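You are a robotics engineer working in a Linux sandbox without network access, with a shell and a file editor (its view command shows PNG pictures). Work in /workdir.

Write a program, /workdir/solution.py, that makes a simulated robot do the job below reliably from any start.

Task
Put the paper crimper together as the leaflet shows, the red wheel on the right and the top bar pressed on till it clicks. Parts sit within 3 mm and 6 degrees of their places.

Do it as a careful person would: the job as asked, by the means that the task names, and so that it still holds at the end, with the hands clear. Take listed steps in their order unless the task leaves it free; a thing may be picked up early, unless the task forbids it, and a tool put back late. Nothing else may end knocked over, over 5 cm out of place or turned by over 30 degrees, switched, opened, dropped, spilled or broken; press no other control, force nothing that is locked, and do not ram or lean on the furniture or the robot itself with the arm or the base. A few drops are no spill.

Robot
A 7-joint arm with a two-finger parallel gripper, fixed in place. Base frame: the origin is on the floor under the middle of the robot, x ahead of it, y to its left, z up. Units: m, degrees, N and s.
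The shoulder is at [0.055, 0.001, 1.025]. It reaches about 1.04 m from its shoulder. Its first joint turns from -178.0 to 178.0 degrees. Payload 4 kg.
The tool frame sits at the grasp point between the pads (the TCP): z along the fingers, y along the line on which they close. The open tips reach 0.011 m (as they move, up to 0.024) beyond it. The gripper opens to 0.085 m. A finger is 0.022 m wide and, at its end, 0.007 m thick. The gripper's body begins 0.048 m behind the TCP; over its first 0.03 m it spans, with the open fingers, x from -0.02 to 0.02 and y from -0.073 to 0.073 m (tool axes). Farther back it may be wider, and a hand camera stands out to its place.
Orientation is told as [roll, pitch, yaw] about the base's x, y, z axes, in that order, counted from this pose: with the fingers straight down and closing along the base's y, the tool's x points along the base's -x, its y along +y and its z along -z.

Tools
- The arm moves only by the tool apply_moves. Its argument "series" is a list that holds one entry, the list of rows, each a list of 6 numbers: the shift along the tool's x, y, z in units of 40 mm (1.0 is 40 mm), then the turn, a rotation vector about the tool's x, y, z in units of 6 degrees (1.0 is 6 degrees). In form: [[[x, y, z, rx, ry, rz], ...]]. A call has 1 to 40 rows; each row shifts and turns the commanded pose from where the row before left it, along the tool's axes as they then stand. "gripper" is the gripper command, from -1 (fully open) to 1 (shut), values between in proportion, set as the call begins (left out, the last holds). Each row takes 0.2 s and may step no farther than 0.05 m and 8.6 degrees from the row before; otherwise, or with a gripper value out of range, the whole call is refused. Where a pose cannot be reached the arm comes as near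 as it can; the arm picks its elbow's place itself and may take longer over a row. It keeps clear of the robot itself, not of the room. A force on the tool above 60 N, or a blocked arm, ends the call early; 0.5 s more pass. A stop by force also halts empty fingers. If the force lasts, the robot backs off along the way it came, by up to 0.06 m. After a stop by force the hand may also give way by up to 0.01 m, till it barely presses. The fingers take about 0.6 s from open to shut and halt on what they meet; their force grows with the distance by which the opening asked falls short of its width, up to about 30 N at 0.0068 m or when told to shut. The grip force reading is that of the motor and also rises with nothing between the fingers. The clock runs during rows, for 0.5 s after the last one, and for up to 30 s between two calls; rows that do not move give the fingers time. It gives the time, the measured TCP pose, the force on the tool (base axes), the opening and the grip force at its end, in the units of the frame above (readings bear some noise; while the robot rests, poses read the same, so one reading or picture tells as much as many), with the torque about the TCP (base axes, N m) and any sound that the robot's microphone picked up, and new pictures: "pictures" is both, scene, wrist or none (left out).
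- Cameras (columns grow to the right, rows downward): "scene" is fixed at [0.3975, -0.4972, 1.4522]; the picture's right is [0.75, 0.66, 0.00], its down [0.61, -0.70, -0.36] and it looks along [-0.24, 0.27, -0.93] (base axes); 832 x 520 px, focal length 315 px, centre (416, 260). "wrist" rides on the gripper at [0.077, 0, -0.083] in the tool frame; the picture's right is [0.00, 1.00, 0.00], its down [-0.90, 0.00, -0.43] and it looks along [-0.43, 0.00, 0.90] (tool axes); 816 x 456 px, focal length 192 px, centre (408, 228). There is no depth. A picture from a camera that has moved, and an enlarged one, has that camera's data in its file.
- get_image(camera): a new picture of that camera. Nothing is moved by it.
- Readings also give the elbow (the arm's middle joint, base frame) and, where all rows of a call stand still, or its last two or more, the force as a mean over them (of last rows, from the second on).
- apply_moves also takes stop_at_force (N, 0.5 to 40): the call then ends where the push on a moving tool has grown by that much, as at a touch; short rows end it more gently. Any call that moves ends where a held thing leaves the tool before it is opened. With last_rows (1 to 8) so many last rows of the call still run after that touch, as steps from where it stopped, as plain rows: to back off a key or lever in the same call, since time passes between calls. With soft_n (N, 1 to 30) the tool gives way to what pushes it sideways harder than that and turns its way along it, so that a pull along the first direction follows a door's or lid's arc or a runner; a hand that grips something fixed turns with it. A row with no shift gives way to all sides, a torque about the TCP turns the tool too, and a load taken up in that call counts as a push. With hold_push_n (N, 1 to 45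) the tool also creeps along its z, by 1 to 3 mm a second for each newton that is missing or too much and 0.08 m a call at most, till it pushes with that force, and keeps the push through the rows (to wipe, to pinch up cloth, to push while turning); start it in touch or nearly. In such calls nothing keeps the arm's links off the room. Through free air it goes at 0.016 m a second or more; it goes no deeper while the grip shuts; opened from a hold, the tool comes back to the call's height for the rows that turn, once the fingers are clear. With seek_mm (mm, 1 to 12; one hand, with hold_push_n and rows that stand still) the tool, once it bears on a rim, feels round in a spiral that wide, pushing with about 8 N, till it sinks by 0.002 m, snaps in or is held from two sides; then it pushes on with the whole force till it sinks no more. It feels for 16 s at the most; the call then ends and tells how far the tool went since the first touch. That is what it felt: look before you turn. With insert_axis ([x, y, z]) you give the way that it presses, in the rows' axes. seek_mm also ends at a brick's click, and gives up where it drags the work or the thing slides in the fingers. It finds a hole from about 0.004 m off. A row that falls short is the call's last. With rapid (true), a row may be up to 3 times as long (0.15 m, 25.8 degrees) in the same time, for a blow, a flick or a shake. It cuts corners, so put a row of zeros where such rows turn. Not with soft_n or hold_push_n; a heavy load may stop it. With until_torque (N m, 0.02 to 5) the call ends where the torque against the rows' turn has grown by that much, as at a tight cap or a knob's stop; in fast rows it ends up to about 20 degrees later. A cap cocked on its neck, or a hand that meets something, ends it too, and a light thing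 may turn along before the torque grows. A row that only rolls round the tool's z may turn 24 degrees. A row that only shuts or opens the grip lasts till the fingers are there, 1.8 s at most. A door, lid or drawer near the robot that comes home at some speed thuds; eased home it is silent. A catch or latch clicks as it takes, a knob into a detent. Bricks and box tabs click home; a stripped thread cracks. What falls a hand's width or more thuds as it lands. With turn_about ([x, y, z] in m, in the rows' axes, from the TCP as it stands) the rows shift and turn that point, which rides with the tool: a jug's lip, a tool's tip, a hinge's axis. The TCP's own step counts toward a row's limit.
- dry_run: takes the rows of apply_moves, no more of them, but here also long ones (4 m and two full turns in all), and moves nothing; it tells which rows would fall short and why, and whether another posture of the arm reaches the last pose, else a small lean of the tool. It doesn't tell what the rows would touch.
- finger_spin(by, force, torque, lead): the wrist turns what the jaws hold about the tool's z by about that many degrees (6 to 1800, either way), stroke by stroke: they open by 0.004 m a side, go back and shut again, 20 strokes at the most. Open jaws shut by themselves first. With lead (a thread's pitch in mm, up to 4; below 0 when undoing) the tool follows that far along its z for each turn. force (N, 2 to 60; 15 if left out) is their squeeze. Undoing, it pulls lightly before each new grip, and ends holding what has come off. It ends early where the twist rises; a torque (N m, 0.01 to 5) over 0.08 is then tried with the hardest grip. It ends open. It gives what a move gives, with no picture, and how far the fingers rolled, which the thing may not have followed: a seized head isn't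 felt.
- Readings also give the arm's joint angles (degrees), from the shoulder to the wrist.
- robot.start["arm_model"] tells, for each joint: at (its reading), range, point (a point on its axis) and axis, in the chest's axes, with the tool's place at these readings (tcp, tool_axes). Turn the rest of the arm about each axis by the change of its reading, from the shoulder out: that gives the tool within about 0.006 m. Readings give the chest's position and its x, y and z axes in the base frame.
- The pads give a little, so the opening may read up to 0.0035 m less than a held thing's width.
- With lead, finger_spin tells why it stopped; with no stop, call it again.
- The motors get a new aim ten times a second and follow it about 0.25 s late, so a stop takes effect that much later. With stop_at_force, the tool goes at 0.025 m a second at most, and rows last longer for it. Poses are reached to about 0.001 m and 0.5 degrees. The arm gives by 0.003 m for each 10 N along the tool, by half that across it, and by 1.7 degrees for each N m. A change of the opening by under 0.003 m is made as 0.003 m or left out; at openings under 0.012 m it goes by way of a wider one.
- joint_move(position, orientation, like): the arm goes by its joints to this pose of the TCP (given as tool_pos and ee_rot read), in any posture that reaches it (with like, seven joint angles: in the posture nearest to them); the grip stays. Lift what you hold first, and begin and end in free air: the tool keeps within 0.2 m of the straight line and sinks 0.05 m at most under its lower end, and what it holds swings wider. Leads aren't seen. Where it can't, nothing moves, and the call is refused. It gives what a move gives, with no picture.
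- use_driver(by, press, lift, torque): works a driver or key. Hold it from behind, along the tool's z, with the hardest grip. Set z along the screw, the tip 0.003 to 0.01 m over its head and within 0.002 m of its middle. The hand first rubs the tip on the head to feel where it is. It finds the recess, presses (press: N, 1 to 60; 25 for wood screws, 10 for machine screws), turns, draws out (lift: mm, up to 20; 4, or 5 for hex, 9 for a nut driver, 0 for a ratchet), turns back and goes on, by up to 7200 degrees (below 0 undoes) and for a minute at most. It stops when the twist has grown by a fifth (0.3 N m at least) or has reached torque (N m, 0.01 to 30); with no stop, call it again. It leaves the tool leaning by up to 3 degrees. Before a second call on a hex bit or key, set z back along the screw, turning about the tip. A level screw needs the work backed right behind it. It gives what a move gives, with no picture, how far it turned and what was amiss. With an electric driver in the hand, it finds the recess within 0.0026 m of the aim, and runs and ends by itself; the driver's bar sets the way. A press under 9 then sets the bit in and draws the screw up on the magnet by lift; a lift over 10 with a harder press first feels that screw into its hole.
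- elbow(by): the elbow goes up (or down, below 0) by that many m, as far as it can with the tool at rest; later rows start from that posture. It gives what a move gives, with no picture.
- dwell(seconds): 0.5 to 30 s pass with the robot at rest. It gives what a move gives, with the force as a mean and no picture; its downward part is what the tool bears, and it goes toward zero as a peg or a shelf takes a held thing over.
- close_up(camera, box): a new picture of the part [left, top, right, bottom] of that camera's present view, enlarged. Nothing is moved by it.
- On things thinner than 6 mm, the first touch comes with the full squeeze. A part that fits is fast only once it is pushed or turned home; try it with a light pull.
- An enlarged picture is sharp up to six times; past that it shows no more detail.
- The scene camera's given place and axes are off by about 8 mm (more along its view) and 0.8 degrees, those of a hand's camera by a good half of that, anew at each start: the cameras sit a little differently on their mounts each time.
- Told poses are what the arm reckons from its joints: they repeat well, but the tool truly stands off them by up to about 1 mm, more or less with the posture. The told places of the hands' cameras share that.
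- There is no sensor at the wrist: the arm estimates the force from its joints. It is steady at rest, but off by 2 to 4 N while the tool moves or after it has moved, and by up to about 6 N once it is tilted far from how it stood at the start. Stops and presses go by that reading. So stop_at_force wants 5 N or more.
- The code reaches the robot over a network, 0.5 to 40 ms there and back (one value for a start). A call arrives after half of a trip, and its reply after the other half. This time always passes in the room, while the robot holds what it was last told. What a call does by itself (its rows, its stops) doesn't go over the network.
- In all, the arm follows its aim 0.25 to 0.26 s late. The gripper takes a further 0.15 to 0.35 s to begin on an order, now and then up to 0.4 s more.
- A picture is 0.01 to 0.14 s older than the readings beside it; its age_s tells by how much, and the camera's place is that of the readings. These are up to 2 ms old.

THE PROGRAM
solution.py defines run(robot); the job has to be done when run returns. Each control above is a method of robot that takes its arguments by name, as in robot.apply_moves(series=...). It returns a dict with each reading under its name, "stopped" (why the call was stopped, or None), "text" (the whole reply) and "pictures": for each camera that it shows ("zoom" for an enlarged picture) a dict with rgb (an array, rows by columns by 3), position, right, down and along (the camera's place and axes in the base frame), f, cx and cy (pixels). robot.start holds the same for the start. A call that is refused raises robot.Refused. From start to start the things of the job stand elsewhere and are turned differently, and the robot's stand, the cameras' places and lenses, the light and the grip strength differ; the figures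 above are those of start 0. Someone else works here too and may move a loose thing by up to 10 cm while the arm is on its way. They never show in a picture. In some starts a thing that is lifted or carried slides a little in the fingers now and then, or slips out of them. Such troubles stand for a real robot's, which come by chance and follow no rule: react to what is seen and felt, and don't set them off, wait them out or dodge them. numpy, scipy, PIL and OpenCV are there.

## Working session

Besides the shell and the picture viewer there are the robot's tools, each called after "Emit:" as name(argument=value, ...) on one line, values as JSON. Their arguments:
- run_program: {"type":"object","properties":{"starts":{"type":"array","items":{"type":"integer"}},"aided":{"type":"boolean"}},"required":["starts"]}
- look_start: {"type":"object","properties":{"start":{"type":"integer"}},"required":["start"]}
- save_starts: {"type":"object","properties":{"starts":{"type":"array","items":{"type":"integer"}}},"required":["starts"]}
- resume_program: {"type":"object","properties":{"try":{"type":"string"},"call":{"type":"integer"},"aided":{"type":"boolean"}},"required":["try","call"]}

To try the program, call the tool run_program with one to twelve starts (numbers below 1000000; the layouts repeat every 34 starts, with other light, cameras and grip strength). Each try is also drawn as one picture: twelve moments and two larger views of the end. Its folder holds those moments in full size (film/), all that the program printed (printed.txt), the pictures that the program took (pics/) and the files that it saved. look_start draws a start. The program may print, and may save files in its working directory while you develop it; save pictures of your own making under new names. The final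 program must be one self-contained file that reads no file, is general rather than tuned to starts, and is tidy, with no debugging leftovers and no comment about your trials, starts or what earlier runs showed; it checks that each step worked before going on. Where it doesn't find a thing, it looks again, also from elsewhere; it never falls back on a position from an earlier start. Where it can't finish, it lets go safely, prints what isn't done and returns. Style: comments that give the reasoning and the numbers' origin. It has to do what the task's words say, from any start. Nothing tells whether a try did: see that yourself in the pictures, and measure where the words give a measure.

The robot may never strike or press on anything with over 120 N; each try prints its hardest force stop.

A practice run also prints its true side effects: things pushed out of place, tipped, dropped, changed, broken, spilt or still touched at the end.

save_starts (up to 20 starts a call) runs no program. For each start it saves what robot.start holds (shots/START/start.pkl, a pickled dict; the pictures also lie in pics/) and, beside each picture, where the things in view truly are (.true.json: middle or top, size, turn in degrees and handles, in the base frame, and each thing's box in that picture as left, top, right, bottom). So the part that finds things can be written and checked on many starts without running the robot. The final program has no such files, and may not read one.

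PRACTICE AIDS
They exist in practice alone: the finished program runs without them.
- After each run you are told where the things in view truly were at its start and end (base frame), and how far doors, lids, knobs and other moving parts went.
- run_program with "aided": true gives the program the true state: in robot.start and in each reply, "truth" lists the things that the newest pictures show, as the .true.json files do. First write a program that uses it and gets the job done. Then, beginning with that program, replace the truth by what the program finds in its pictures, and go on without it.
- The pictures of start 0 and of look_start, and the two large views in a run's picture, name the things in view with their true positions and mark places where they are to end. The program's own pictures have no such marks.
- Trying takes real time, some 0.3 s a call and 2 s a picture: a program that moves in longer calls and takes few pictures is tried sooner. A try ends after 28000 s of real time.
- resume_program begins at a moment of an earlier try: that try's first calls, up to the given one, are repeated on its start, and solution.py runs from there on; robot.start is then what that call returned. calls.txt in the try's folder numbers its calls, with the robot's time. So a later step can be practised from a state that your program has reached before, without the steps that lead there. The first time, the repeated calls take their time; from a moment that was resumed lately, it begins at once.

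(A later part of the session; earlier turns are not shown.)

```bash
cd /workdir && cat src/10_geom.py src/20_models.py
```

```text
import collections
import contextlib
import functools
import itertools
import re

import cv2
import numpy as np
from scipy import ndimage
from scipy.optimize import least_squares
from scipy.spatial import ConvexHull, cKDTree
from scipy.spatial.transform import Rotation

MM = 0.001
UP = np.array([0.0, 0.0, 1.0])


# ---------------------------------------------------------------------------
# Poses are 4 x 4 matrices, in metres; angles are degrees unless they are fitted.
# ---------------------------------------------------------------------------

def rot(axis, degrees):
    return Rotation.from_euler(axis, degrees, degrees=True).as_matrix()


def pose(p=(0, 0, 0), R=None):
    T = np.eye(4)
    T[:3, 3] = p
    if R is not None:
        T[:3, :3] = R
    return T


def inv(T):
    return pose(-T[:3, :3].T @ T[:3, 3], T[:3, :3].T)


def apply(T, points):
    return np.asarray(points, float) @ T[:3, :3].T + T[:3, 3]


def shifted(T, by):
    return pose(by) @ T


def raised(T, by):
    return shifted(T, by * UP)


def nudged(T, step):
    """T shifted by step[:3] and turned by the rotation vector step[3:], both in its own axes."""
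    return T @ pose(step[:3], Rotation.from_rotvec(step[3:]).as_matrix())


def difference(A, B):
    """The step that nudges A to B."""
    D = inv(A) @ B
    return np.r_[D[:3, 3], Rotation.from_matrix(D[:3, :3]).as_rotvec()]


def angle_between(A, B):
    return np.degrees(np.linalg.norm(difference(A, B)[3:]))


def distance(A, B):
    return np.linalg.norm(A[:3, 3] - B[:3, 3])


def unit(v):
    return v / np.maximum(np.linalg.norm(v, axis=-1, keepdims=True), 1e-12)


def heading(v):
    return np.degrees(np.arctan2(v[1], v[0]))


def wrap(degrees):
    return (degrees + 180.0) % 360.0 - 180.0


# ---------------------------------------------------------------------------
# Shapes: unions of convex pieces, given in millimetres.
# ---------------------------------------------------------------------------

def box(x, y, z):
    return np.array(list(itertools.product(x, y, z)), float)


def stack(*levels):
    """A convex piece through level rectangles (x range, y range, z)."""
    return np.vstack([box(x, y, [z]) for x, y, z in levels])


def round_piece(axis, at, *profile, sides=24):
    """A convex piece turned about an axis (0, 1 or 2) through `at`; profile: (place along it, radius)."""
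    a = np.arange(sides) * 2 * np.pi / sides
    rings = [np.c_[np.full(sides, s), r * np.cos(a), r * np.sin(a)] for s, r in profile]
    return np.roll(np.vstack(rings), axis, axis=1) + at


class Shape:
    """Holds the faces of the pieces (for hiding and clearance) and points on their edges (for fitting)."""

    def __init__(self, pieces, holes=(), lines=(), spacing=1.5):
        self.pieces = [np.asarray(p, float) * MM for p in pieces]
        self.corners = np.vstack(self.pieces)
        self.planes, edges = [], []
        for piece in self.pieces:
            hull = ConvexHull(piece)
            self.planes.append(np.unique(hull.equations.round(7), axis=0))
            for i, k in itertools.product(range(len(hull.simplices)), range(3)):
                j = hull.neighbors[i, k]
                n1, n2 = hull.equations[i, :3], hull.equations[j, :3]
                if j > i and n1 @ n2 < 0.9999:
                    edges.append((*piece[np.delete(hull.simplices[i], k)], n1, n2))
        self.spheres = [(p.mean(0), np.linalg.norm(p - p.mean(0), axis=1).max()) for p in self.pieces]
        P, T, N1, N2 = self._sample(edges, spacing * MM)
        # Where another piece carries a face on, or covers the edge, nothing shows.
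        e = 0.15 * MM
        out = unit(N1 + N2)
        over1 = unit(N2 - N1 * np.sum(N1 * N2, 1, keepdims=True))
        over2 = unit(N1 - N2 * np.sum(N1 * N2, 1, keepdims=True))
        seam = ((self.depth(P + 2 * e * over1 - e * N1) < 0) & (self.depth(P + 2 * e * over1 + e * N1) > 0)
                | (self.depth(P + 2 * e * over2 - e * N2) < 0) & (self.depth(P + 2 * e * over2 + e * N2) > 0))
        buried = ((self.depth(P + e * out) < 0) & (self.depth(P + e * (N1 - 0.3 * N2)) < 0)
                  & (self.depth(P + e * (N2 - 0.3 * N1)) < 0))
        # A bend of under 20 degrees is a facet of something round: it shows only as an outline.
        sharp = np.sum(N1 * N2, 1) < np.cos(np.radians(20))
        keep = ~(seam & sharp) & ~buried
        P, T, N1, N2, self.sharp = P[keep], T[keep], N1[keep], N2[keep], sharp[keep]
        # Rims of holes and printed lines lie in a face.
        drawn = [(np.array(a) * MM, np.array(b) * MM, np.array(n, float), np.array(n, float)) for a, b, n in lines]
        for centre, radius, side in holes:
            ring = round_piece(2, centre, (0, radius), sides=32) * MM
            drawn += [(a, b, side * UP, side * UP) for a, b in zip(ring, np.roll(ring, 1, axis=0))]
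        if drawn:
            more = self._sample(drawn, spacing * MM)
            P, T, N1, N2 = (np.vstack(pair) for pair in zip((P, T, N1, N2), more))
            self.sharp = np.r_[self.sharp, np.ones(len(more[0]), bool)]
        self.P, self.T, self.N1, self.N2 = P, T, N1, N2

    @staticmethod
    def _sample(edges, spacing):
        out = []
        for a, b, n1, n2 in edges:
            count = max(1, int(round(np.linalg.norm(b - a) / spacing)))
            s = (np.arange(count)[:, None] + 0.5) / count
            out.append(np.c_[a + s * (b - a), np.tile(np.r_[unit(b - a), n1, n2], (count, 1))])
        return np.split(np.vstack(out), 4, axis=1)

    def depth(self, points):
        """About how far the points lie outside the shape (below 0: inside)."""
        return np.min([(points @ pl[:, :3].T + pl[:, 3]).max(1) for pl in self.planes], axis=0)

    def skin(self):
        """Points all over the faces, 4 mm apart at most: closer than the pins are thick."""
        points = []
        for piece in self.pieces:
            for a, b, c in piece[ConvexHull(piece).simplices]:
                n = int(np.ceil(max(np.linalg.norm(e) for e in (a - b, b - c, c - a)) / (2 * MM)))
                i, j = np.triu_indices(n + 1)
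                points.append(a + np.outer(i, b - a) / n + np.outer(j - i, c - a) / n)
        points = np.vstack(points)
        _, first = np.unique(np.floor(points / (3.5 * MM)), axis=0, return_index=True)
        return np.vstack([self.corners, points[first]])

    def clearance(self, points, enough):
        """The least distance of the points from the shape, or `enough` if none is nearer."""
        least = enough
        points = points[np.all((points > self.corners.min(0) - enough) & (points < self.corners.max(0) + enough), 1)]
        for piece, planes in zip(self.pieces, self.planes):
            near = points[np.all((points > piece.min(0) - enough) & (points < piece.max(0) + enough), 1)]
            if len(near):
                least = min(least, (near @ planes[:, :3].T + planes[:, 3]).max(1).min())
        return least

    def apart(self, other, T):
        """At least how far this one-piece shape is from another that lies at T in its axes."""
        outside = apply(T, other.corners) @ self.planes[0][:, :3].T + self.planes[0][:, 3]
        starts = np.cumsum([0] + [len(piece) for piece in other.pieces[:-1]])
        return np.minimum.reduceat(outside, starts).max(1).min()

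    def hides(self, points, eye):
        """Which of the lines from the points to the eye pass through the shape."""
        hidden = np.zeros(len(points), bool)
        rays = unit(points - eye)
        for planes, (centre, radius) in zip(self.planes, self.spheres):
            near = np.flatnonzero(~hidden & (np.linalg.norm(np.cross(rays, centre - eye), axis=1) < radius))
            start = points[near] @ planes[:, :3].T + planes[:, 3] + 0.03 * MM
            rate = planes[:, :3] @ eye + planes[:, 3] + 0.03 * MM - start
            t = -start / np.where(np.abs(rate) < 1e-12, 1e-12, rate)
            enter = np.where(rate < 0, t, 0).max(1)
            leave = np.where(rate >= 0, t, 1).min(1)
            hidden[near] = np.maximum(enter, 0) < np.minimum(leave, 1)
        return hidden

    def facing(self, eye):
        """Indices of the edge points that show from the eye (in the shape's axes)."""
        to_eye = unit(eye - self.P)
        f1, f2 = np.sum(self.N1 * to_eye, 1), np.sum(self.N2 * to_eye, 1)
        shows = np.where(self.sharp, (f1 > 0) | (f2 > 0), f1 * f2 < 0)
        # An edge seen end on has no direction in the picture.
        index = np.flatnonzero(shows & (np.abs(np.sum(self.T * to_eye, 1)) < 0.97))
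        return index[~self.hides(self.P[index] + 0.2 * MM * to_eye[index], eye)]

    def is_crease(self, index, eye):
        """Which of these edge points have both their faces turned to the eye."""
        N1, N2, to_eye = self.N1[index], self.N2[index], eye - self.P[index]
        return (np.sum(N1 * to_eye, 1) > 0) & (np.sum(N2 * to_eye, 1) > 0) & (np.sum(N1 * N2, 1) < 0.99)


# ---------------------------------------------------------------------------
# The kit, measured in enlarged pictures (mm).  The frame's axes: x to the right
# and y to the back as the leaflet draws it, z up from the table, the origin
# midway between the slots.  Every part has the same axes when it is in place.
# ---------------------------------------------------------------------------

SIDES = (-1, 1)
SLOT_X = 56.0           # middle of an upright
SLOT_FLOOR = 29.2
UPRIGHT_TOP = 88.5
PIN_TOP = 101.5         # the two pins for the bar
POST_Y = -48.0          # the two posts for the feed plate
POST_TOP = 38.0
POST_PIN_TOP = 45.6


def frame_shape():
    pieces = [box((-65.6, 65.6), (-77.6, 39.6), (0, 8))]
    for s in SIDES:
        x = s * np.array([50.0, 62.0])
        pieces.append(box(x, (-5.4, 5.4), (8, SLOT_FLOOR)))
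        for t in SIDES:
            # The prongs' 2 mm chamfers lead the axles and the blocks in.
            y = t * np.array([5.4, 24.0])
            pieces.append(stack((x, y, 8), (x, y, UPRIGHT_TOP - 2), (x + (2 * s, -2 * s), y + (2 * t, 0), UPRIGHT_TOP)))
        pieces += [round_piece(2, (s * SLOT_X, -s * 15.5, 0), (UPRIGHT_TOP, 3), (PIN_TOP - 1.2, 3), (PIN_TOP, 1.8)),
                   round_piece(2, (s * 22, POST_Y, 0), (8, 7), (POST_TOP, 7)),
                   round_piece(2, (s * 22, POST_Y, 0), (POST_TOP, 3), (POST_PIN_TOP - 1.2, 3), (POST_PIN_TOP, 1.8))]
        pieces += [round_piece(2, (s * 52, y, 0), (8, 4), (10, 4)) for y in (-67, 32)]
    return Shape(pieces)


def roller_shape(wheel):
    """The origin is the middle of the barrel, whose flutes stand a little proud of the 24 mm that the pads feel."""
    at = np.zeros(3)
    pieces = [round_piece(0, at, (-45, 12.7), (45, 12.7)),
              round_piece(0, at, (-49.2, 5.3), (-47.1, 7.3), (-45, 8.2), (45, 8.2), (47.1, 7.3), (49.2, 5.3)),
              round_piece(0, at, (-62.5, 5), (70.5 if wheel else 62.5, 5))]
    if wheel:
        pieces.append(round_piece(0, at, (70.5, 21.8), (83.5, 21.8)))
    return Shape(pieces)


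def block_shape():
    """A web that runs in the slot and two flanges that straddle the upright; the origin is under the web."""
    x = (-6.3, 6.3)
    pieces = [stack((x, (-3.7, 3.7), 0), (x, (-5, 5), 1.3), (x, (-5, 5), 24.9))]
    for s in SIDES:
        flange = s * np.array([6.3, 9.4])
        pieces.append(stack((flange + (1.5 * s, 0), (-10, 10), 4.1), (flange, (-10, 10), 5.9), (flange, (-10, 10), 24.9)))
    return Shape(pieces, spacing=0.7)


def plate_shape():
    holes = [((s * 22, 0, z), 3.5, side) for s in SIDES for z, side in ((8, 1), (0, -1))]
    return Shape([box((-46, 46), (-25, 25), (0, 8)), box((-46, -37.5), (-24.9, 24.9), (8, 21))], holes)


def bar_shape():
    holes = [((s * SLOT_X, -s * 15.5, z), 3.5, side) for s in SIDES for z, side in ((12, 1), (0, -1))]
    return Shape([box((-68, 68), (-22, 22), (0, 12))], holes)


REST_AXLE_Z = 27.0      # height of a roller's axis in the wooden rest
REST_AXLE_Y = 32.0


def rest_shape():
    pieces = [box((-59, 59), (-46, 46), (0, 4))]
    for s in SIDES:
        x = (s * 51, s * 59)
        pieces.append(box(x, (-46, 46), (4, 21.5)))
        for t, u in itertools.product(SIDES, SIDES):
            wide, narrow = t * REST_AXLE_Y + u * np.array([[5.5, 12], [8, 12]])
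            pieces.append(stack((x, wide, 21.5), (x, wide, 25), (x, narrow, 28)))
    return Shape(pieces)


class Kind:
    """A kind of loose thing.

    colours:  the colour maps that cover it; the first one shows its `mark` (a point, and a width in mm).
    stances:  how it can lie, as poses over the table's top; the usual one first.
    pinches:  (cost, closing axis, middle between the pads, width, how far the tips go past that middle), in mm.
    twofold:  whether half a turn about its z leaves it the same.
    rolls:    whether any turn about its x does.
    """

    def __init__(self, name, shape, colours, mark, stances, pinches=(), twofold=False, rolls=False, count=1):
        self.name, self.shape, self.colours, self.pinches = name, shape, colours, pinches
        self.mark, self.mark_width = np.array(mark[0]) * MM, mark[1] * MM
        self.twofold, self.rolls, self.count = twofold, rolls, count
        self.stances = [T if T.shape == (4, 4) else pose(-UP * (shape.corners @ T[2]).min(), T) for T in stances]

    def tilts(self):
        """Every way that it can lean, about 25 degrees apart; a roller can only raise an end."""
        if self.rolls:
            return [rot("y", a) for a in range(-60, 61, 10)]
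        return [rot("x", tilt) @ rot("z", a) for tilt in np.arange(0, 181, 22.5) for a in np.linspace(
            0, 180 if self.twofold else 360, max(1, round((8 if self.twofold else 16) * np.sin(np.radians(tilt)))), endpoint=False)]


LEVEL, IN_REST = np.eye(3), pose((0, 0, REST_AXLE_Z * MM))
ACROSS_BARREL = [(0.6 * abs(x), 1, (x, 0, 0), 24, 10) for x in (0, -15, 15, -28, 28)]

# On the table the wheel, 10 mm higher than the barrel and 120 mm from its far end, tilts its roller by 4.7 degrees.
RED_ROLLER = Kind("red-wheeled roller", roller_shape(True), ("red", "steel"), ((77, 0, 0), 12),
                  [IN_REST, rot("y", -4.7)], ACROSS_BARREL, rolls=True)
PLAIN_ROLLER = Kind("plain roller", roller_shape(False), ("steel",), ((0, 0, 0), 22),
                    [IN_REST, LEVEL], ACROSS_BARREL, twofold=True, rolls=True)
REST = Kind("roller rest", rest_shape(), ("wood",), ((0, 0, 4), 40), [LEVEL], twofold=True)
# Upside down the plate lies on its fence, 13 mm high and 83 mm from the far end: 9 degrees.
PLATE = Kind("feed plate", plate_shape(), ("wood",), ((0, 0, 8), 45),
             [LEVEL, rot("y", 9) @ rot("x", 180), rot("x", 90), rot("x", -90), rot("y", -90)],
             [(0, 0, (-41.75, 0, 14.5), 8.5, 4.5), (8, 1, (-10, 0, 4), 50, 2), (16, 1, (20, 0, 4), 50, 2), (24, 2, (0, 0, 4), 8, 0)])
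BLOCK = Kind("bearing block", block_shape(), ("brass", "glare"), ((0, 0, 12), 16),
             [LEVEL, rot("x", 180), rot("x", 90), rot("y", 90)],
             [(4 * abs(y), 0, (0, y, 14.4), 18.7, 2 - abs(y) / 3) for y in (0, -6, 6)]
             + [(8, 1, (0, 0, 14.4), 20, 2), (30, 1, (0, 0, 18), 20, 1), (16, 2, (0, 0, 12.4), 24.9, 5)], twofold=True, count=2)
BAR = Kind("top bar", bar_shape(), ("narrow black", "black"), ((0, 0, 12), 40),
           [LEVEL, rot("x", 180), rot("x", 90), rot("y", 90)],
           [(0.6 * abs(x), 1, (x, 0, 6), 44, 4) for x in (0, -20, 20, -45, 45)] + [(10, 2, (0, 0, 6), 12, 0)], twofold=True)
# Things are sought in this order, and each is masked out before the next: the later ones look like the earlier.
KINDS = (RED_ROLLER, PLAIN_ROLLER, REST, PLATE, BLOCK, BAR)

Step = collections.namedtuple("Step", "kind seat hover leans")


def step(kind, seat, hover, leans=(0,)):
    """`hover` is the height at which the part clears what it goes onto by 8 mm.

    `leans` are turns about its x that the fit allows: they let the arm reach a far frame.
    """
    return Step(kind, pose(np.array(seat) * MM), (hover - seat[2]) * MM, leans)


# The leaflet's steps. The axles (radius 5) lie on the slots' floors, the upper roller on the lower one,
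# the blocks on the upper axle.
STEPS = (step(RED_ROLLER, (0, 0, SLOT_FLOOR + 5), UPRIGHT_TOP + 13, range(-36, 37, 6)),
         step(PLAIN_ROLLER, (0, 0, SLOT_FLOOR + 29), UPRIGHT_TOP + 13, range(-36, 37, 6)),
         step(BLOCK, (-SLOT_X, 0, SLOT_FLOOR + 34), UPRIGHT_TOP + 8),
         step(BLOCK, (SLOT_X, 0, SLOT_FLOOR + 34), UPRIGHT_TOP + 8),
         step(PLATE, (0, POST_Y, POST_TOP), POST_PIN_TOP + 8),
         step(BAR, (0, 0, UPRIGHT_TOP), PIN_TOP + 8, (0, 2.5, -2.5)))

FRAME = frame_shape()
# The leaflets stand in a row behind the work and lean back by 22 degrees; the origin is the right end of their foot.
LEAFLETS = Shape([stack(((-1500, 0), (0, 300), -10), ((-1500, 0), (0, 300), 0), ((-1500, 0), (121, 300), 300))], spacing=500)


# ---------------------------------------------------------------------------
# The hand, in tool axes (mm): the task's figures, the rest measured in side views.
# ---------------------------------------------------------------------------

FULL_GAP = 0.085


def tip_reach(gap):
    """How far the tips stand beyond the TCP (m): 11 mm when open, then they swing out on links of 57.5 mm."""
    return 0.011 + np.sqrt(0.0575 ** 2 - (0.037 - (FULL_GAP - gap) / 2) ** 2) - 0.044


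def link(half_width, side, radius, *joints):
    a = np.arange(8) * np.pi / 4
    ring = radius * np.c_[np.cos(a), np.sin(a)]
    return np.array([(x, side * y, z) for x in (-half_width, half_width) for j in joints for y, z in ring + j])


@functools.lru_cache(maxsize=None)
def hand_shape(gap_mm, whole):
    g, tip = gap_mm / 2, tip_reach(gap_mm * MM) / MM
    crank = 0.8 * (1 - gap_mm * MM / FULL_GAP)
    crank_end = (30.6 + 31.5 * np.cos(crank) + 4.1 * np.sin(crank), -83.5 + 31.5 * np.sin(crank) - 4.1 * np.cos(crank))
    knuckle, heel = (g + 7.7, tip - 44.5), (g + 25.7, tip - 51)
    pieces = []
    for s in SIDES:
        pieces += [box((-11, 11), (s * g, s * (g + 7)), (tip - 37.5, tip)),
                   box((-7.5, 7.5), (s * (g + 7), s * (g + 14)), (tip - 37.5, tip - 5))]
    for s in SIDES:
        pieces += [link(19.5, s, 6.5, (13.2, -77.5), knuckle), link(13.5, s, 7.5, knuckle, heel),
                   link(13.5, s, 7.5, heel, crank_end), link(7, s, 7.5, crank_end, (30.6, -83.5))]
    pieces.append(stack(((-15, 15), (-42, 42), -98), ((-15, 15), (-42, 42), -78), ((-15, 15), (-25, 25), -56),
                        ((-8, 8), (-18, 18), -48)))
    if whole:
        pieces += [round_piece(2, (0, 0, 0), (-98, 41), (-140, 42), (-200, 47), (-350, 47), sides=12),
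                   box((-58, -35), (-19, 19), (-119, -81)),
                   stack(((38, 88), (-50, 50), -172), ((38, 88), (-50, 50), -136)),
                   box((38, 80), (-7, 7), (-128, -102)),
                   box((-15, 15), (-15, 15), (-15, 15)) @ rot("y", -25).T + (84, 0, -99)]
    return Shape(pieces, spacing=50)


def hand(gap, whole=True):
    """The whole hand with its wrist and camera, or only what lies before the camera's lens."""
    return hand_shape(int(round(np.clip(gap, 0, FULL_GAP) / MM)), whole)
```

```bash
cd /workdir && cat src/30_fit.py src/40_find.py
```

```text
# ---------------------------------------------------------------------------
# Fitting shapes to the edges in pictures
# ---------------------------------------------------------------------------

class View:
    """A picture with its camera's pose; `camera` is the told pose, put right by the mount's error."""

    def __init__(self, picture, mount=np.zeros(6), tool=None, gap=None):
        axes = np.stack([picture["right"], picture["down"], picture["along"]], 1)
        self.told = pose(picture["position"], Rotation.from_matrix(axes).as_matrix())
        self.camera = nudged(self.told, mount)
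        self.f = float(picture["f"])
        # Told pixels count from the picture's corner, array indices from the first pixel's middle.
        self.centre = np.array([picture["cx"], picture["cy"]], float) - 0.5
        self.rgb = cv2.GaussianBlur(np.asarray(picture["rgb"], np.float32), (0, 0), 0.7)
        self.size = np.array(self.rgb.shape[1::-1])
        self.fingers = [] if tool is None else [(hand(gap, whole=False), tool)]
        self.tool = tool

    @property
    def eye(self):
        return self.camera[:3, 3]

    def project(self, points, camera=None):
        q = apply(inv(self.camera if camera is None else camera), points)
        return q[..., :2] / np.maximum(q[..., 2:], 1e-4) * self.f + self.centre

    def rays(self, pixels):
        d = (np.asarray(pixels, float) - self.centre) / self.f
        return np.concatenate([d, np.ones(d.shape[:-1] + (1,))], -1) @ self.camera[:3, :3].T

    def on_level(self, pixels, z):
        d = self.rays(pixels)
        return self.eye + d * (z - self.eye[2]) / np.minimum(d[..., 2:], -1e-3)

    def ground(self, z):
        """For every pixel, the point that it shows on that level."""
        return self.on_level(np.stack(np.meshgrid(*map(np.arange, self.size)), -1), z)

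    def inside(self, pixels, margin=2):
        return np.all((pixels >= margin) & (pixels <= self.size - 1 - margin), axis=-1)

    def sample(self, pixels, image=None):
        image = self.rgb if image is None else image
        flat = pixels.reshape(-1, 2).astype(np.float32)
        # cv2.remap takes under 32767 rows and columns.
        grid = np.resize(flat, (len(flat) // 1000 + 1, 1000, 2))
        values = cv2.remap(image, grid, None, cv2.INTER_LINEAR, borderMode=cv2.BORDER_REPLICATE)
        return values.reshape((-1,) + image.shape[2:])[:len(flat)].reshape(pixels.shape[:-1] + image.shape[2:])

    def hidden(self, points, blockers):
        out = np.zeros(len(points), bool)
        for shape, T in [*blockers, *self.fingers]:
            back = inv(T)
            out |= shape.hides(apply(back, points), apply(back, self.eye))
        return out

    def edges_of(self, shape, T, blockers=()):
        """The shape's edge points that show here: their indices, pixels, and normals in the picture."""
        index = shape.facing(apply(inv(T), self.eye))
        index = index[self.inside(self.project(apply(T, shape.P[index])), 4)]
        world = apply(T, shape.P[index])
        index = index[~self.hidden(world + 0.3 * MM * unit(self.eye - world), blockers)]
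        at = self.project(apply(T, shape.P[index]))
        along = unit(self.project(apply(T, shape.P[index] + 0.1 * MM * shape.T[index])) - at)
        return index, at, np.c_[-along[:, 1], along[:, 0]]

    def share_in_sight(self, shape, T, blockers):
        return len(self.edges_of(shape, T, blockers)[0]) / max(1, len(shape.facing(apply(inv(T), self.eye))))

    def find_edges(self, at, normal, reach):
        """For each point, how far along its normal the likeliest edge lies (pixels), and its strength."""
        s = np.arange(-int(reach) - 3, int(reach) + 4)
        along = np.c_[normal[:, 1], -normal[:, 0]]
        grid = (at[:, None, None] + s[None, :, None, None] * normal[:, None, None]
                + np.arange(-2, 3)[None, None, :, None] * along[:, None, None])
        profile = self.sample(grid).mean(2)
        slope = np.linalg.norm(profile[:, 2:] - profile[:, :-2], axis=2) / 2
        before, peak, after = slope[:, :-2], slope[:, 1:-1], slope[:, 2:]
        place = s[2:-2] + 0.5 * (before - after) / np.minimum(before - 2 * peak + after, -1e-6)
        # Grain alone gives slopes of up to about 2 grey levels a pixel.
        is_edge = (peak >= before) & (peak > after) & (peak > 2.0)
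        merit = np.where(is_edge, np.sqrt(peak) * np.exp(-(np.clip(place / reach, -5, 5)) ** 2), 0)
        best = merit.argmax(1)
        rows = np.arange(len(at))
        found = merit[rows, best] > 0
        return np.where(found, place[rows, best], 0), np.where(found, peak[rows, best], 0)


class Sighting:
    """One shape in one view; `place` gives the shape's pose from the numbers being fitted."""

    def __init__(self, view, shape, place, blockers=(), camera=None):
        self.view, self.shape, self.place, self.blockers = view, shape, place, blockers
        self.camera = camera or (lambda x: view.camera)

    def match(self, x, reach):
        """Pairs the shape's edge points with edges in the picture up to `reach` metres off."""
        view, T = self.view, self.place(x)
        view.camera = self.camera(x)
        index, at, self.normal = view.edges_of(self.shape, T, self.blockers)
        self.points = self.shape.P[index]
        middle = apply(T, self.points.mean(0) if len(index) else np.zeros(3))
        self.scale = view.f / max(apply(inv(view.camera), middle)[2], 0.05)
        self.reach = max(1.5, reach * self.scale)
        offset, self.strength = view.find_edges(at, self.normal, self.reach)
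        self.target = at + offset[:, None] * self.normal
        # A crease between two faces is faint, and from afar the outline beside it is taken for it.
        crease = self.shape.is_crease(index, apply(inv(T), view.eye))
        self.trust = np.minimum(self.strength / 8, 1) * np.where(crease & (reach > 0.8 * MM), 0.15, 1)

    def misses(self, x):
        at = self.view.project(apply(self.place(x), self.points), self.camera(x))
        return np.sum((at - self.target) * self.normal, 1)

    def share(self, x):
        """The share of edge points that have an edge within 0.3 mm (or 0.8 pixels).

        A long shape's sides fit as well when it is shifted along them, so the edges across count as much as they.
        """
        agree = (self.strength > 0) & (np.abs(self.misses(x)) < max(0.8, 0.3 * MM * self.scale))
        twice = (self.normal @ (1, 1j)) ** 2
        across = (twice * twice.mean().conjugate()).real < 0
        return (agree[across].mean() + agree[~across].mean()) / 2 if 8 < across.sum() < len(across) else agree.mean()


def fit(sightings, x, spread, reaches, prior=None):
    """Moves the numbers x till the shapes' edges lie on the pictures' edges.

    `spread` tells how far each number is expected to lie from `prior` (its first value if not given).
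    `reaches` (mm) narrow the search round by round. Returns x and the share of edge points that agree.
    """
    x = np.array(x, float)
    prior = x.copy() if prior is None else prior
    for reach in reaches:
        for s in sightings:
            s.match(x, reach * MM)
        seen = [s for s in sightings if len(s.points)]
        if not seen:
            return x, 0.0
        for _ in range(3):
            H = np.diag(1 / spread ** 2)
            g = (x - prior) / spread ** 2
            for s in seen:
                r = s.misses(x)
                J = np.stack([s.misses(x + 1e-6 * e) - r for e in np.eye(len(x))], 1) / 1e-6
                # Points on one edge err together: a sighting counts as 60 points of half a pixel at most.
                w = s.trust / (1 + (r / max(0.5, s.reach / 3)) ** 2) ** 2
                w *= min(1, 60 / len(r)) / max(0.5, s.reach / 6) ** 2
                H += J.T @ (w[:, None] * J)
                g += J.T @ (w * r)
            x -= np.linalg.solve(H, g)
    return x, float(np.average([s.share(x) for s in seen], weights=[len(s.points) for s in seen]))


# ---------------------------------------------------------------------------
# Finding things: colour says about where, the outline says how they lie
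# ---------------------------------------------------------------------------

def ramp(value, low, high):
    return np.clip((value - low) / (high - low), 0, 1).astype(np.float32)


def hue_sat_val(rgb):
    hue, sat, val = cv2.split(cv2.cvtColor(np.maximum(rgb, 1e-3).astype(np.float32), cv2.COLOR_RGB2HSV))
    return (hue + 60) % 360 - 60, sat, val


def green(rgb):
    """The frame's paint. It is sought before the table is known, so the palest part of the picture stands for white."""
    _, sat, val = hue_sat_val(rgb)
    lit = (val > np.median(val) / 2) & (val < 245)
    white = np.median((rgb / np.maximum(val, 1)[..., None])[lit & (sat <= np.percentile(sat[lit], 40))], 0)
    hue, sat, val = hue_sat_val(rgb / white)
    return ramp(hue, 75, 90) * ramp(hue, 175, 165) * ramp(sat, 0.08, 0.16) * ramp(val, 12, 24)


def colour_maps(view, white, level):
    """Maps from 0 to 1 of the kit's materials, with the light's colour (`white`) taken out.

    Brass has a hue of 39 to 45 degrees, more where glare clips the red, and full glare is white; the woods have 15 to 33.
    The bar is 0.4 to 0.6 times as bright as the table, and narrower than the shade of a wall.
    Steel is as grey as the table, but the flutes ripple.
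    """
    hue, sat, val = hue_sat_val(view.rgb / white)
    per_metre = view.f / (view.eye[2] - level)
    grey = ramp(sat, 0.25, 0.15)
    table = np.percentile(val[grey >= grey.mean()], 75)
    glare = ramp(view.rgb[..., 0], 235, 250) * ramp(sat, 0.08, 0.16)
    shaded_brass = ramp(hue, 26, 30) * ramp(sat, 0.62, 0.7)
    ripple = grey * np.minimum(np.abs(val / cv2.GaussianBlur(val, (0, 0), 1.5 * MM * per_metre) - 1), 0.03)
    ripple = cv2.GaussianBlur(ripple, (0, 0), 2 * MM * per_metre)
    grain = np.percentile(ripple[grey >= grey.mean()], 30)
    return {"brass": np.maximum(ramp(hue, 35, 38.5) * np.maximum(ramp(sat, 0.4, 0.55), glare), shaded_brass) * ramp(hue, 100, 90),
            "glare": ramp(view.rgb.min(2), 235, 248),
            "wood": ramp(hue, 8, 13) * ramp(hue, 38.5, 35) * ramp(sat, 0.2, 0.3),
            "red": ramp(hue, 14, 9) * ramp(hue, -25, -15) * ramp(sat, 0.35, 0.5),
            "black": grey * ramp(val / table, 0.85, 0.6),
            "narrow black": grey * ramp(val / np.clip(ndimage.grey_closing(val, int(0.07 * per_metre)), 1, table), 0.85, 0.6),
            "steel": grey * ramp(ripple, 1.2 * grain + 0.004, 1.6 * grain + 0.009)}


def peaks(image, size, apart, count):
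    """The pixels (column, row) where a square of that size is fullest, and at least a third full."""
    mean = ndimage.uniform_filter(image, max(3, int(size)))
    # The wider mean picks the middle of a patch that is full all over.
    merit = np.where(mean > 0.33, mean + ndimage.uniform_filter(image, max(3, int(2 * size))), 0)
    found = []
    while len(found) < count and merit.max() > 0:
        at = np.unravel_index(merit.argmax(), merit.shape)[::-1]
        found.append(np.array(at, float))
        cv2.circle(merit, tuple(map(int, at)), int(apart), 0, -1)
    return found


def silhouette(view, shape, T, size=None, scale=1.0, corner=0.0):
    """The shape filled in, in the view's pixels times `scale`, counted from `corner`."""
    image = np.zeros(tuple(view.size[::-1] if size is None else size[::-1]), np.uint8)
    for piece in shape.pieces:
        world = apply(T, piece)
        if apply(inv(view.camera), world)[:, 2].min() > 0.005:
            at = (view.project(world) + 0.5) * scale - 0.5 - corner
            cv2.fillConvexPoly(image, cv2.convexHull(np.round(at * 16).astype(np.int32)), 1, shift=4)
    return image


class Scorer:
    """Scores places for a shape in one view: the colour map inside its outline less that just outside,
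    plus how well the picture's edges run along the shape's."""

    def __init__(self, view, colour, shape, near):
        self.view, self.shape = view, shape
        per_metre = view.f / apply(inv(view.camera), near)[2]
        # The shape is made about 70 pixels long, so that guesses 6 degrees apart leave it 2 pixels off at most.
        self.scale = min(1.0, 70 / (np.linalg.norm(np.ptp(shape.corners, axis=0)) * per_metre))
        self.pixel = 1 / (per_metre * self.scale)
        rgb, colour = (cv2.resize(image, None, fx=self.scale, fy=self.scale, interpolation=cv2.INTER_AREA)
                       for image in (view.rgb, colour))
        gx, gy = cv2.Sobel(rgb, -1, 1, 0, scale=1 / 8), cv2.Sobel(rgb, -1, 0, 1, scale=1 / 8)
        # Twice the edge's angle, so that light-to-dark and dark-to-light count alike.
        energy = (gx * gx + gy * gy).sum(2) + 4.0 ** 2
        twice = np.dstack([(gx * gx - gy * gy).sum(2), 2 * (gx * gy).sum(2)]) / energy[..., None]
        self.pad = 250
        self.maps = cv2.copyMakeBorder(np.dstack([colour, cv2.GaussianBlur(twice, (0, 0), 1)]), *[self.pad] * 4,
                                       cv2.BORDER_CONSTANT)

    def scores(self, T, shifts):
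        view, shape, scale = self.view, self.shape, self.scale
        middle = apply(T, shape.corners.mean(0))
        moves = np.round((view.project(middle + shifts) - view.project(middle)) * scale).astype(int)
        outline = (view.project(apply(T, shape.corners)) + 0.5) * scale - 0.5
        corner = np.floor(outline.min(0)).astype(int) - 5
        size = np.ceil(outline.max(0)).astype(int) + 6 - corner
        low, high = corner + self.pad + moves.min(0), corner + self.pad + moves.max(0) + size
        _, at, normal = view.edges_of(shape, T)
        if len(at) < 10 or low.min() < 0 or np.any(high > self.maps.shape[1::-1]):
            return np.zeros(len(shifts))
        filled = silhouette(view, shape, T, size, scale, corner)
        ring = cv2.dilate(filled, np.ones((9, 9), np.uint8)) - filled
        template = np.zeros(filled.shape + (3,), np.float32)
        template[..., 0] = filled / filled.sum() - ring / ring.sum()
        u, v = np.round((at + 0.5) * scale - 0.5 - corner).astype(int).T
        np.add.at(template, (v, u, 1), (normal[:, 0] ** 2 - normal[:, 1] ** 2) / len(at))
        np.add.at(template, (v, u, 2), 2 * normal[:, 0] * normal[:, 1] / len(at))
        scores = cv2.matchTemplate(self.maps[low[1]:high[1], low[0]:high[0]], template, cv2.TM_CCORR)
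        u, v = (moves - moves.min(0)).T
        return scores[v, u]


def search(shots, shape, guesses, radius, rise):
    """Shifts each guessed pose, by up to `radius` along the level and `rise` up and down, to where it scores best.

    `shots` are views, each with its map of the shape's colour. Returns (score, pose) pairs, the best first.
    """
    scorers = [Scorer(view, colour, shape, apply(guesses[0], shape.corners.mean(0))) for view, colour in shots]
    step = scorers[0].pixel * (2 if rise else 1)
    shifts = box(*[step * np.arange(-np.ceil(far / step), np.ceil(far / step) + 1) for far in (radius, radius, rise)])
    found = []
    for T in guesses:
        scores = sum(scorer.scores(T, shifts) for scorer in scorers)
        found.append((scores.max(), shifted(T, shifts[scores.argmax()])))
    return sorted(found, key=lambda pair: -pair[0])


def turned_about_up(T, degrees, about):
    R = rot("z", degrees)
    return pose(about - R @ about, R) @ T


def fit_lying(views, shape, T, reaches, blockers=(), slide=0.02, spin=15.0, sink=0.7 * MM, tilt=0.001):
    """Fits a shape that rests on something; the last four tell how far off T is likely to be (m and degrees)."""
    about = apply(T, shape.corners.mean(0))

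    def place(x):
        return pose(about + x[:3], Rotation.from_rotvec(x[3:]).as_matrix()) @ shifted(T, -about)

    x, share = fit([Sighting(view, shape, place, blockers) for view in views],
                   np.zeros(6), np.r_[slide, slide, sink, np.radians([tilt, tilt, spin])], reaches)
    return place(x), share


Find = collections.namedtuple("Find", "merit edges colour seen pose")


def appraise(view, colour, shape, T, edges, blockers):
    """Adds to the share of edges that agree how much of the shape shows, and how much of that has its colour."""
    v, u = np.nonzero(silhouette(view, shape, T)[::3, ::3])
    pixels = 3.0 * np.c_[u, v]
    depth = apply(inv(view.camera) @ T, shape.corners.mean(0))[2]
    pixels = pixels[~view.hidden(view.eye + view.rays(pixels) * depth, blockers)]
    coloured = float(view.sample(pixels, colour).mean()) if len(pixels) > 10 else 0.0
    seen = view.share_in_sight(shape, T, blockers)
    return Find(edges + 0.5 * coloured + 0.3 * seen, edges, coloured, seen, T)


def plausible(find):
    """On the right thing half the edges or more agree; on a wrong one edges or colour fall well short."""
    return find.edges > 0.35 and find.colour > 0.4 and find.edges + find.colour > 1.15 and find.seen > 0.3


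def spun(stance, mark, at, turn, step=6):
    """Poses in this stance, turned step by step round the upright, with the point `mark` over `at`."""
    poses = [turned_about_up(stance, yaw, np.zeros(3)) for yaw in range(0, turn, step)]
    return [shifted(T, (at - apply(T, mark)) * (1, 1, 0)) for T in poses]


def settle(shots, shape, T, blockers=(), reaches=None, **freedom):
    """The Find that a guessed pose leads to."""
    size = np.linalg.norm(np.ptp(shape.corners, axis=0)) / MM
    reaches = reaches or [max(2, size / 25), max(1.5, size / 50), 1, 0.6]
    T, edges = fit_lying([view for view, _ in shots], shape, T, reaches, blockers, **freedom)
    finds = [appraise(view, colour, shape, T, edges, blockers) for view, colour in shots]
    return Find(*np.average([find[:4] for find in finds], 0, [find.seen + 0.01 for find in finds]), T)


def locate(shots, shape, guesses, radius, blockers=(), rise=0.0, tries=4, **freedom):
    """Finds of a shape near the guessed poses, the best first."""
    ranked = search(shots, shape, guesses, radius, rise)
    tried = []
    for score, T in ranked:
        if len(tried) == tries or score <= 0.7 * ranked[0][0]:
            break
        if all(angle_between(T, other) > 15 or abs(T[2, 3] - other[2, 3]) > 5 * MM for other in tried):
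            tried.append(T)
    return sorted((settle(shots, shape, T, blockers, **freedom) for T in tried), key=lambda find: -find.merit)


def best_of(finds):
    return max(finds, key=lambda find: find.merit)


def off_the_flutes(shots, shape, find, blockers):
    """A roller's flutes and its shadow run beside its outline, and a fit can stick on them: tries to either side."""
    T = find.pose
    starts = [shifted(turned_about_up(T, turn, T[:3, 3]), aside * MM * np.cross(UP, T[:3, 0]))
              for aside in (0, -1.5, 1.5, -3, 3) for turn in (0, -1.5, 1.5)]
    return best_of([find] + [settle(shots, shape, start, blockers, [1.2, 0.8, 0.6]) for start in starts])


def polish(shots, shape, find, blockers, **freedom):
    """A fit can stick end for end, or some millimetres off along its long edges: starts it anew from such poses."""
    middle = shape.spheres[0][0]
    flips = [pose(middle - rot(axis, 180) @ middle, rot(axis, 180)) for axis in "xyz"]
    shifts = [pose(side * 0.006 * axis) for axis in np.eye(3) for side in SIDES]
    for changes in (shifts, flips, shifts):
        find = best_of([find] + [settle(shots, shape, find.pose @ change, blockers, **freedom) for change in changes])
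    return find


def meeting_point(shots, near, width):
    """Where the views' patches of a colour meet in space, within 8 cm of a point on the table."""
    line = np.arange(-0.08, 0.081, 0.004)
    grid = near + np.stack(np.meshgrid(line, line, np.arange(0.002, 0.13, 0.004)), -1)
    votes = np.sort([view.sample(view.project(grid), colour) * view.inside(view.project(grid)) for view, colour in shots], 0)
    # The thing may be hidden in one of the views, so the lowest vote counts for little.
    votes = ndimage.uniform_filter(votes[-2] + 0.5 * votes[0], max(3, int(width / 0.008)), mode="constant")
    patches, _ = ndimage.label(votes >= 0.7 * votes.max())
    return grid[patches == patches.flat[votes.argmax()]].mean(0)


def calibrate(views, frames):
    """The error of the camera's mount and the frame's pose, from the frame as located in each view alone."""
    # The task gives the mount's error as about 5 mm and half a degree.
    spread = np.r_[[5 * MM] * 3, [0.01] * 3, [0.02] * 3, 0.05]
    seen = [view.project(apply(T, FRAME.corners[::8])) for view, T in zip(views, frames)]

    def place(x):
        return nudged(frames[0], np.r_[x[6:9], 0, 0, x[9]])

    def misses(x):
        at = [view.project(apply(place(x), FRAME.corners[::8]), nudged(view.told, x[:6])) for view in views]
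        return np.r_[x / spread, (np.array(at) - seen).ravel() / 10]

    x = least_squares(misses, np.zeros(10), x_scale=spread).x
    sightings = [Sighting(view, FRAME, place, camera=lambda x, told=view.told: nudged(told, x[:6])) for view in views]
    x, edges = fit(sightings, x, spread, [3, 2, 1.5, 1, 0.7, 0.5], prior=np.zeros(10))
    return x[:6], place(x), edges


def shade_at(view, covered, points):
    """The colours at the points, as logarithms so that the light's strength drops out, and which of them show."""
    at = view.project(points)
    return np.log(view.sample(at) + 5), view.inside(at) & (view.sample(at, covered) == 0)


def straight_edge(view, covered, start, span, askew, widths):
    """Going out along the x of the pose `start`, the first long straight edge: a pose on it with x outward, or None.

    The colour has to change along three quarters of what shows of `span`, between points that lie each of the
    `widths` apart: a wide one tells the table's edge from parts that happen to lie in a row.
    """
    along, out = np.arange(*span, 0.004), np.arange(0, 0.5, 0.002)
    grid = np.stack([*np.meshgrid(out, along, indexing="ij"), np.zeros((len(out), len(along)))], -1)

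    def contrast(T, width):
        (near, shows), (far, shows_too) = (shade_at(view, covered, apply(T, grid + (s * width / 2, 0, 0))) for s in SIDES)
        shows &= shows_too
        change = (far - near) * shows[..., None]
        alike = np.sort(np.where(shows, np.sum(change * unit(change.sum(1))[:, None], 2), np.inf), axis=1)
        count = shows.sum(1)
        return np.where(count > 0.45 * len(along), alike[np.arange(len(count)), count // 4], 0)

    turns = [start @ pose(R=rot("z", a)) for a in np.arange(-askew, askew + 0.1, 0.75)]
    sharp = np.array([contrast(T, widths[0]) * np.all([contrast(T, w) > 0.06 for w in widths[1:]], 0) for T in turns])
    best = sharp.max(0)
    # Soft shadows change the light by under 7 % in 6 mm.
    if best.max() < 0.13:
        return None
    first = np.argmax(best >= 0.13)
    row = first + best[first:first + 5].argmax()
    return turns[sharp[:, row].argmax()] @ pose((out[row], 0, 0))


def edge_end(view, covered, edge):
    """How far to the right a straight edge goes on, to the middle of the first 30 mm without it; or None."""
    right, across = np.arange(0, 0.45, 0.003), np.arange(-0.012, 0.013, 0.002)
    grid = np.stack([*np.meshgrid(across, -right), np.zeros((len(right), len(across)))], -1)
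    shade, shows = shade_at(view, covered, apply(edge, grid))
    shade = ndimage.uniform_filter1d(shade, 3, axis=0)
    change = np.linalg.norm(shade[:, 3:] - shade[:, :-3], axis=2).max(1)
    missing = ndimage.minimum_filter1d(shows.all(1) & (change < 0.1), 10)
    return right[missing.argmax()] if missing.any() else None
```

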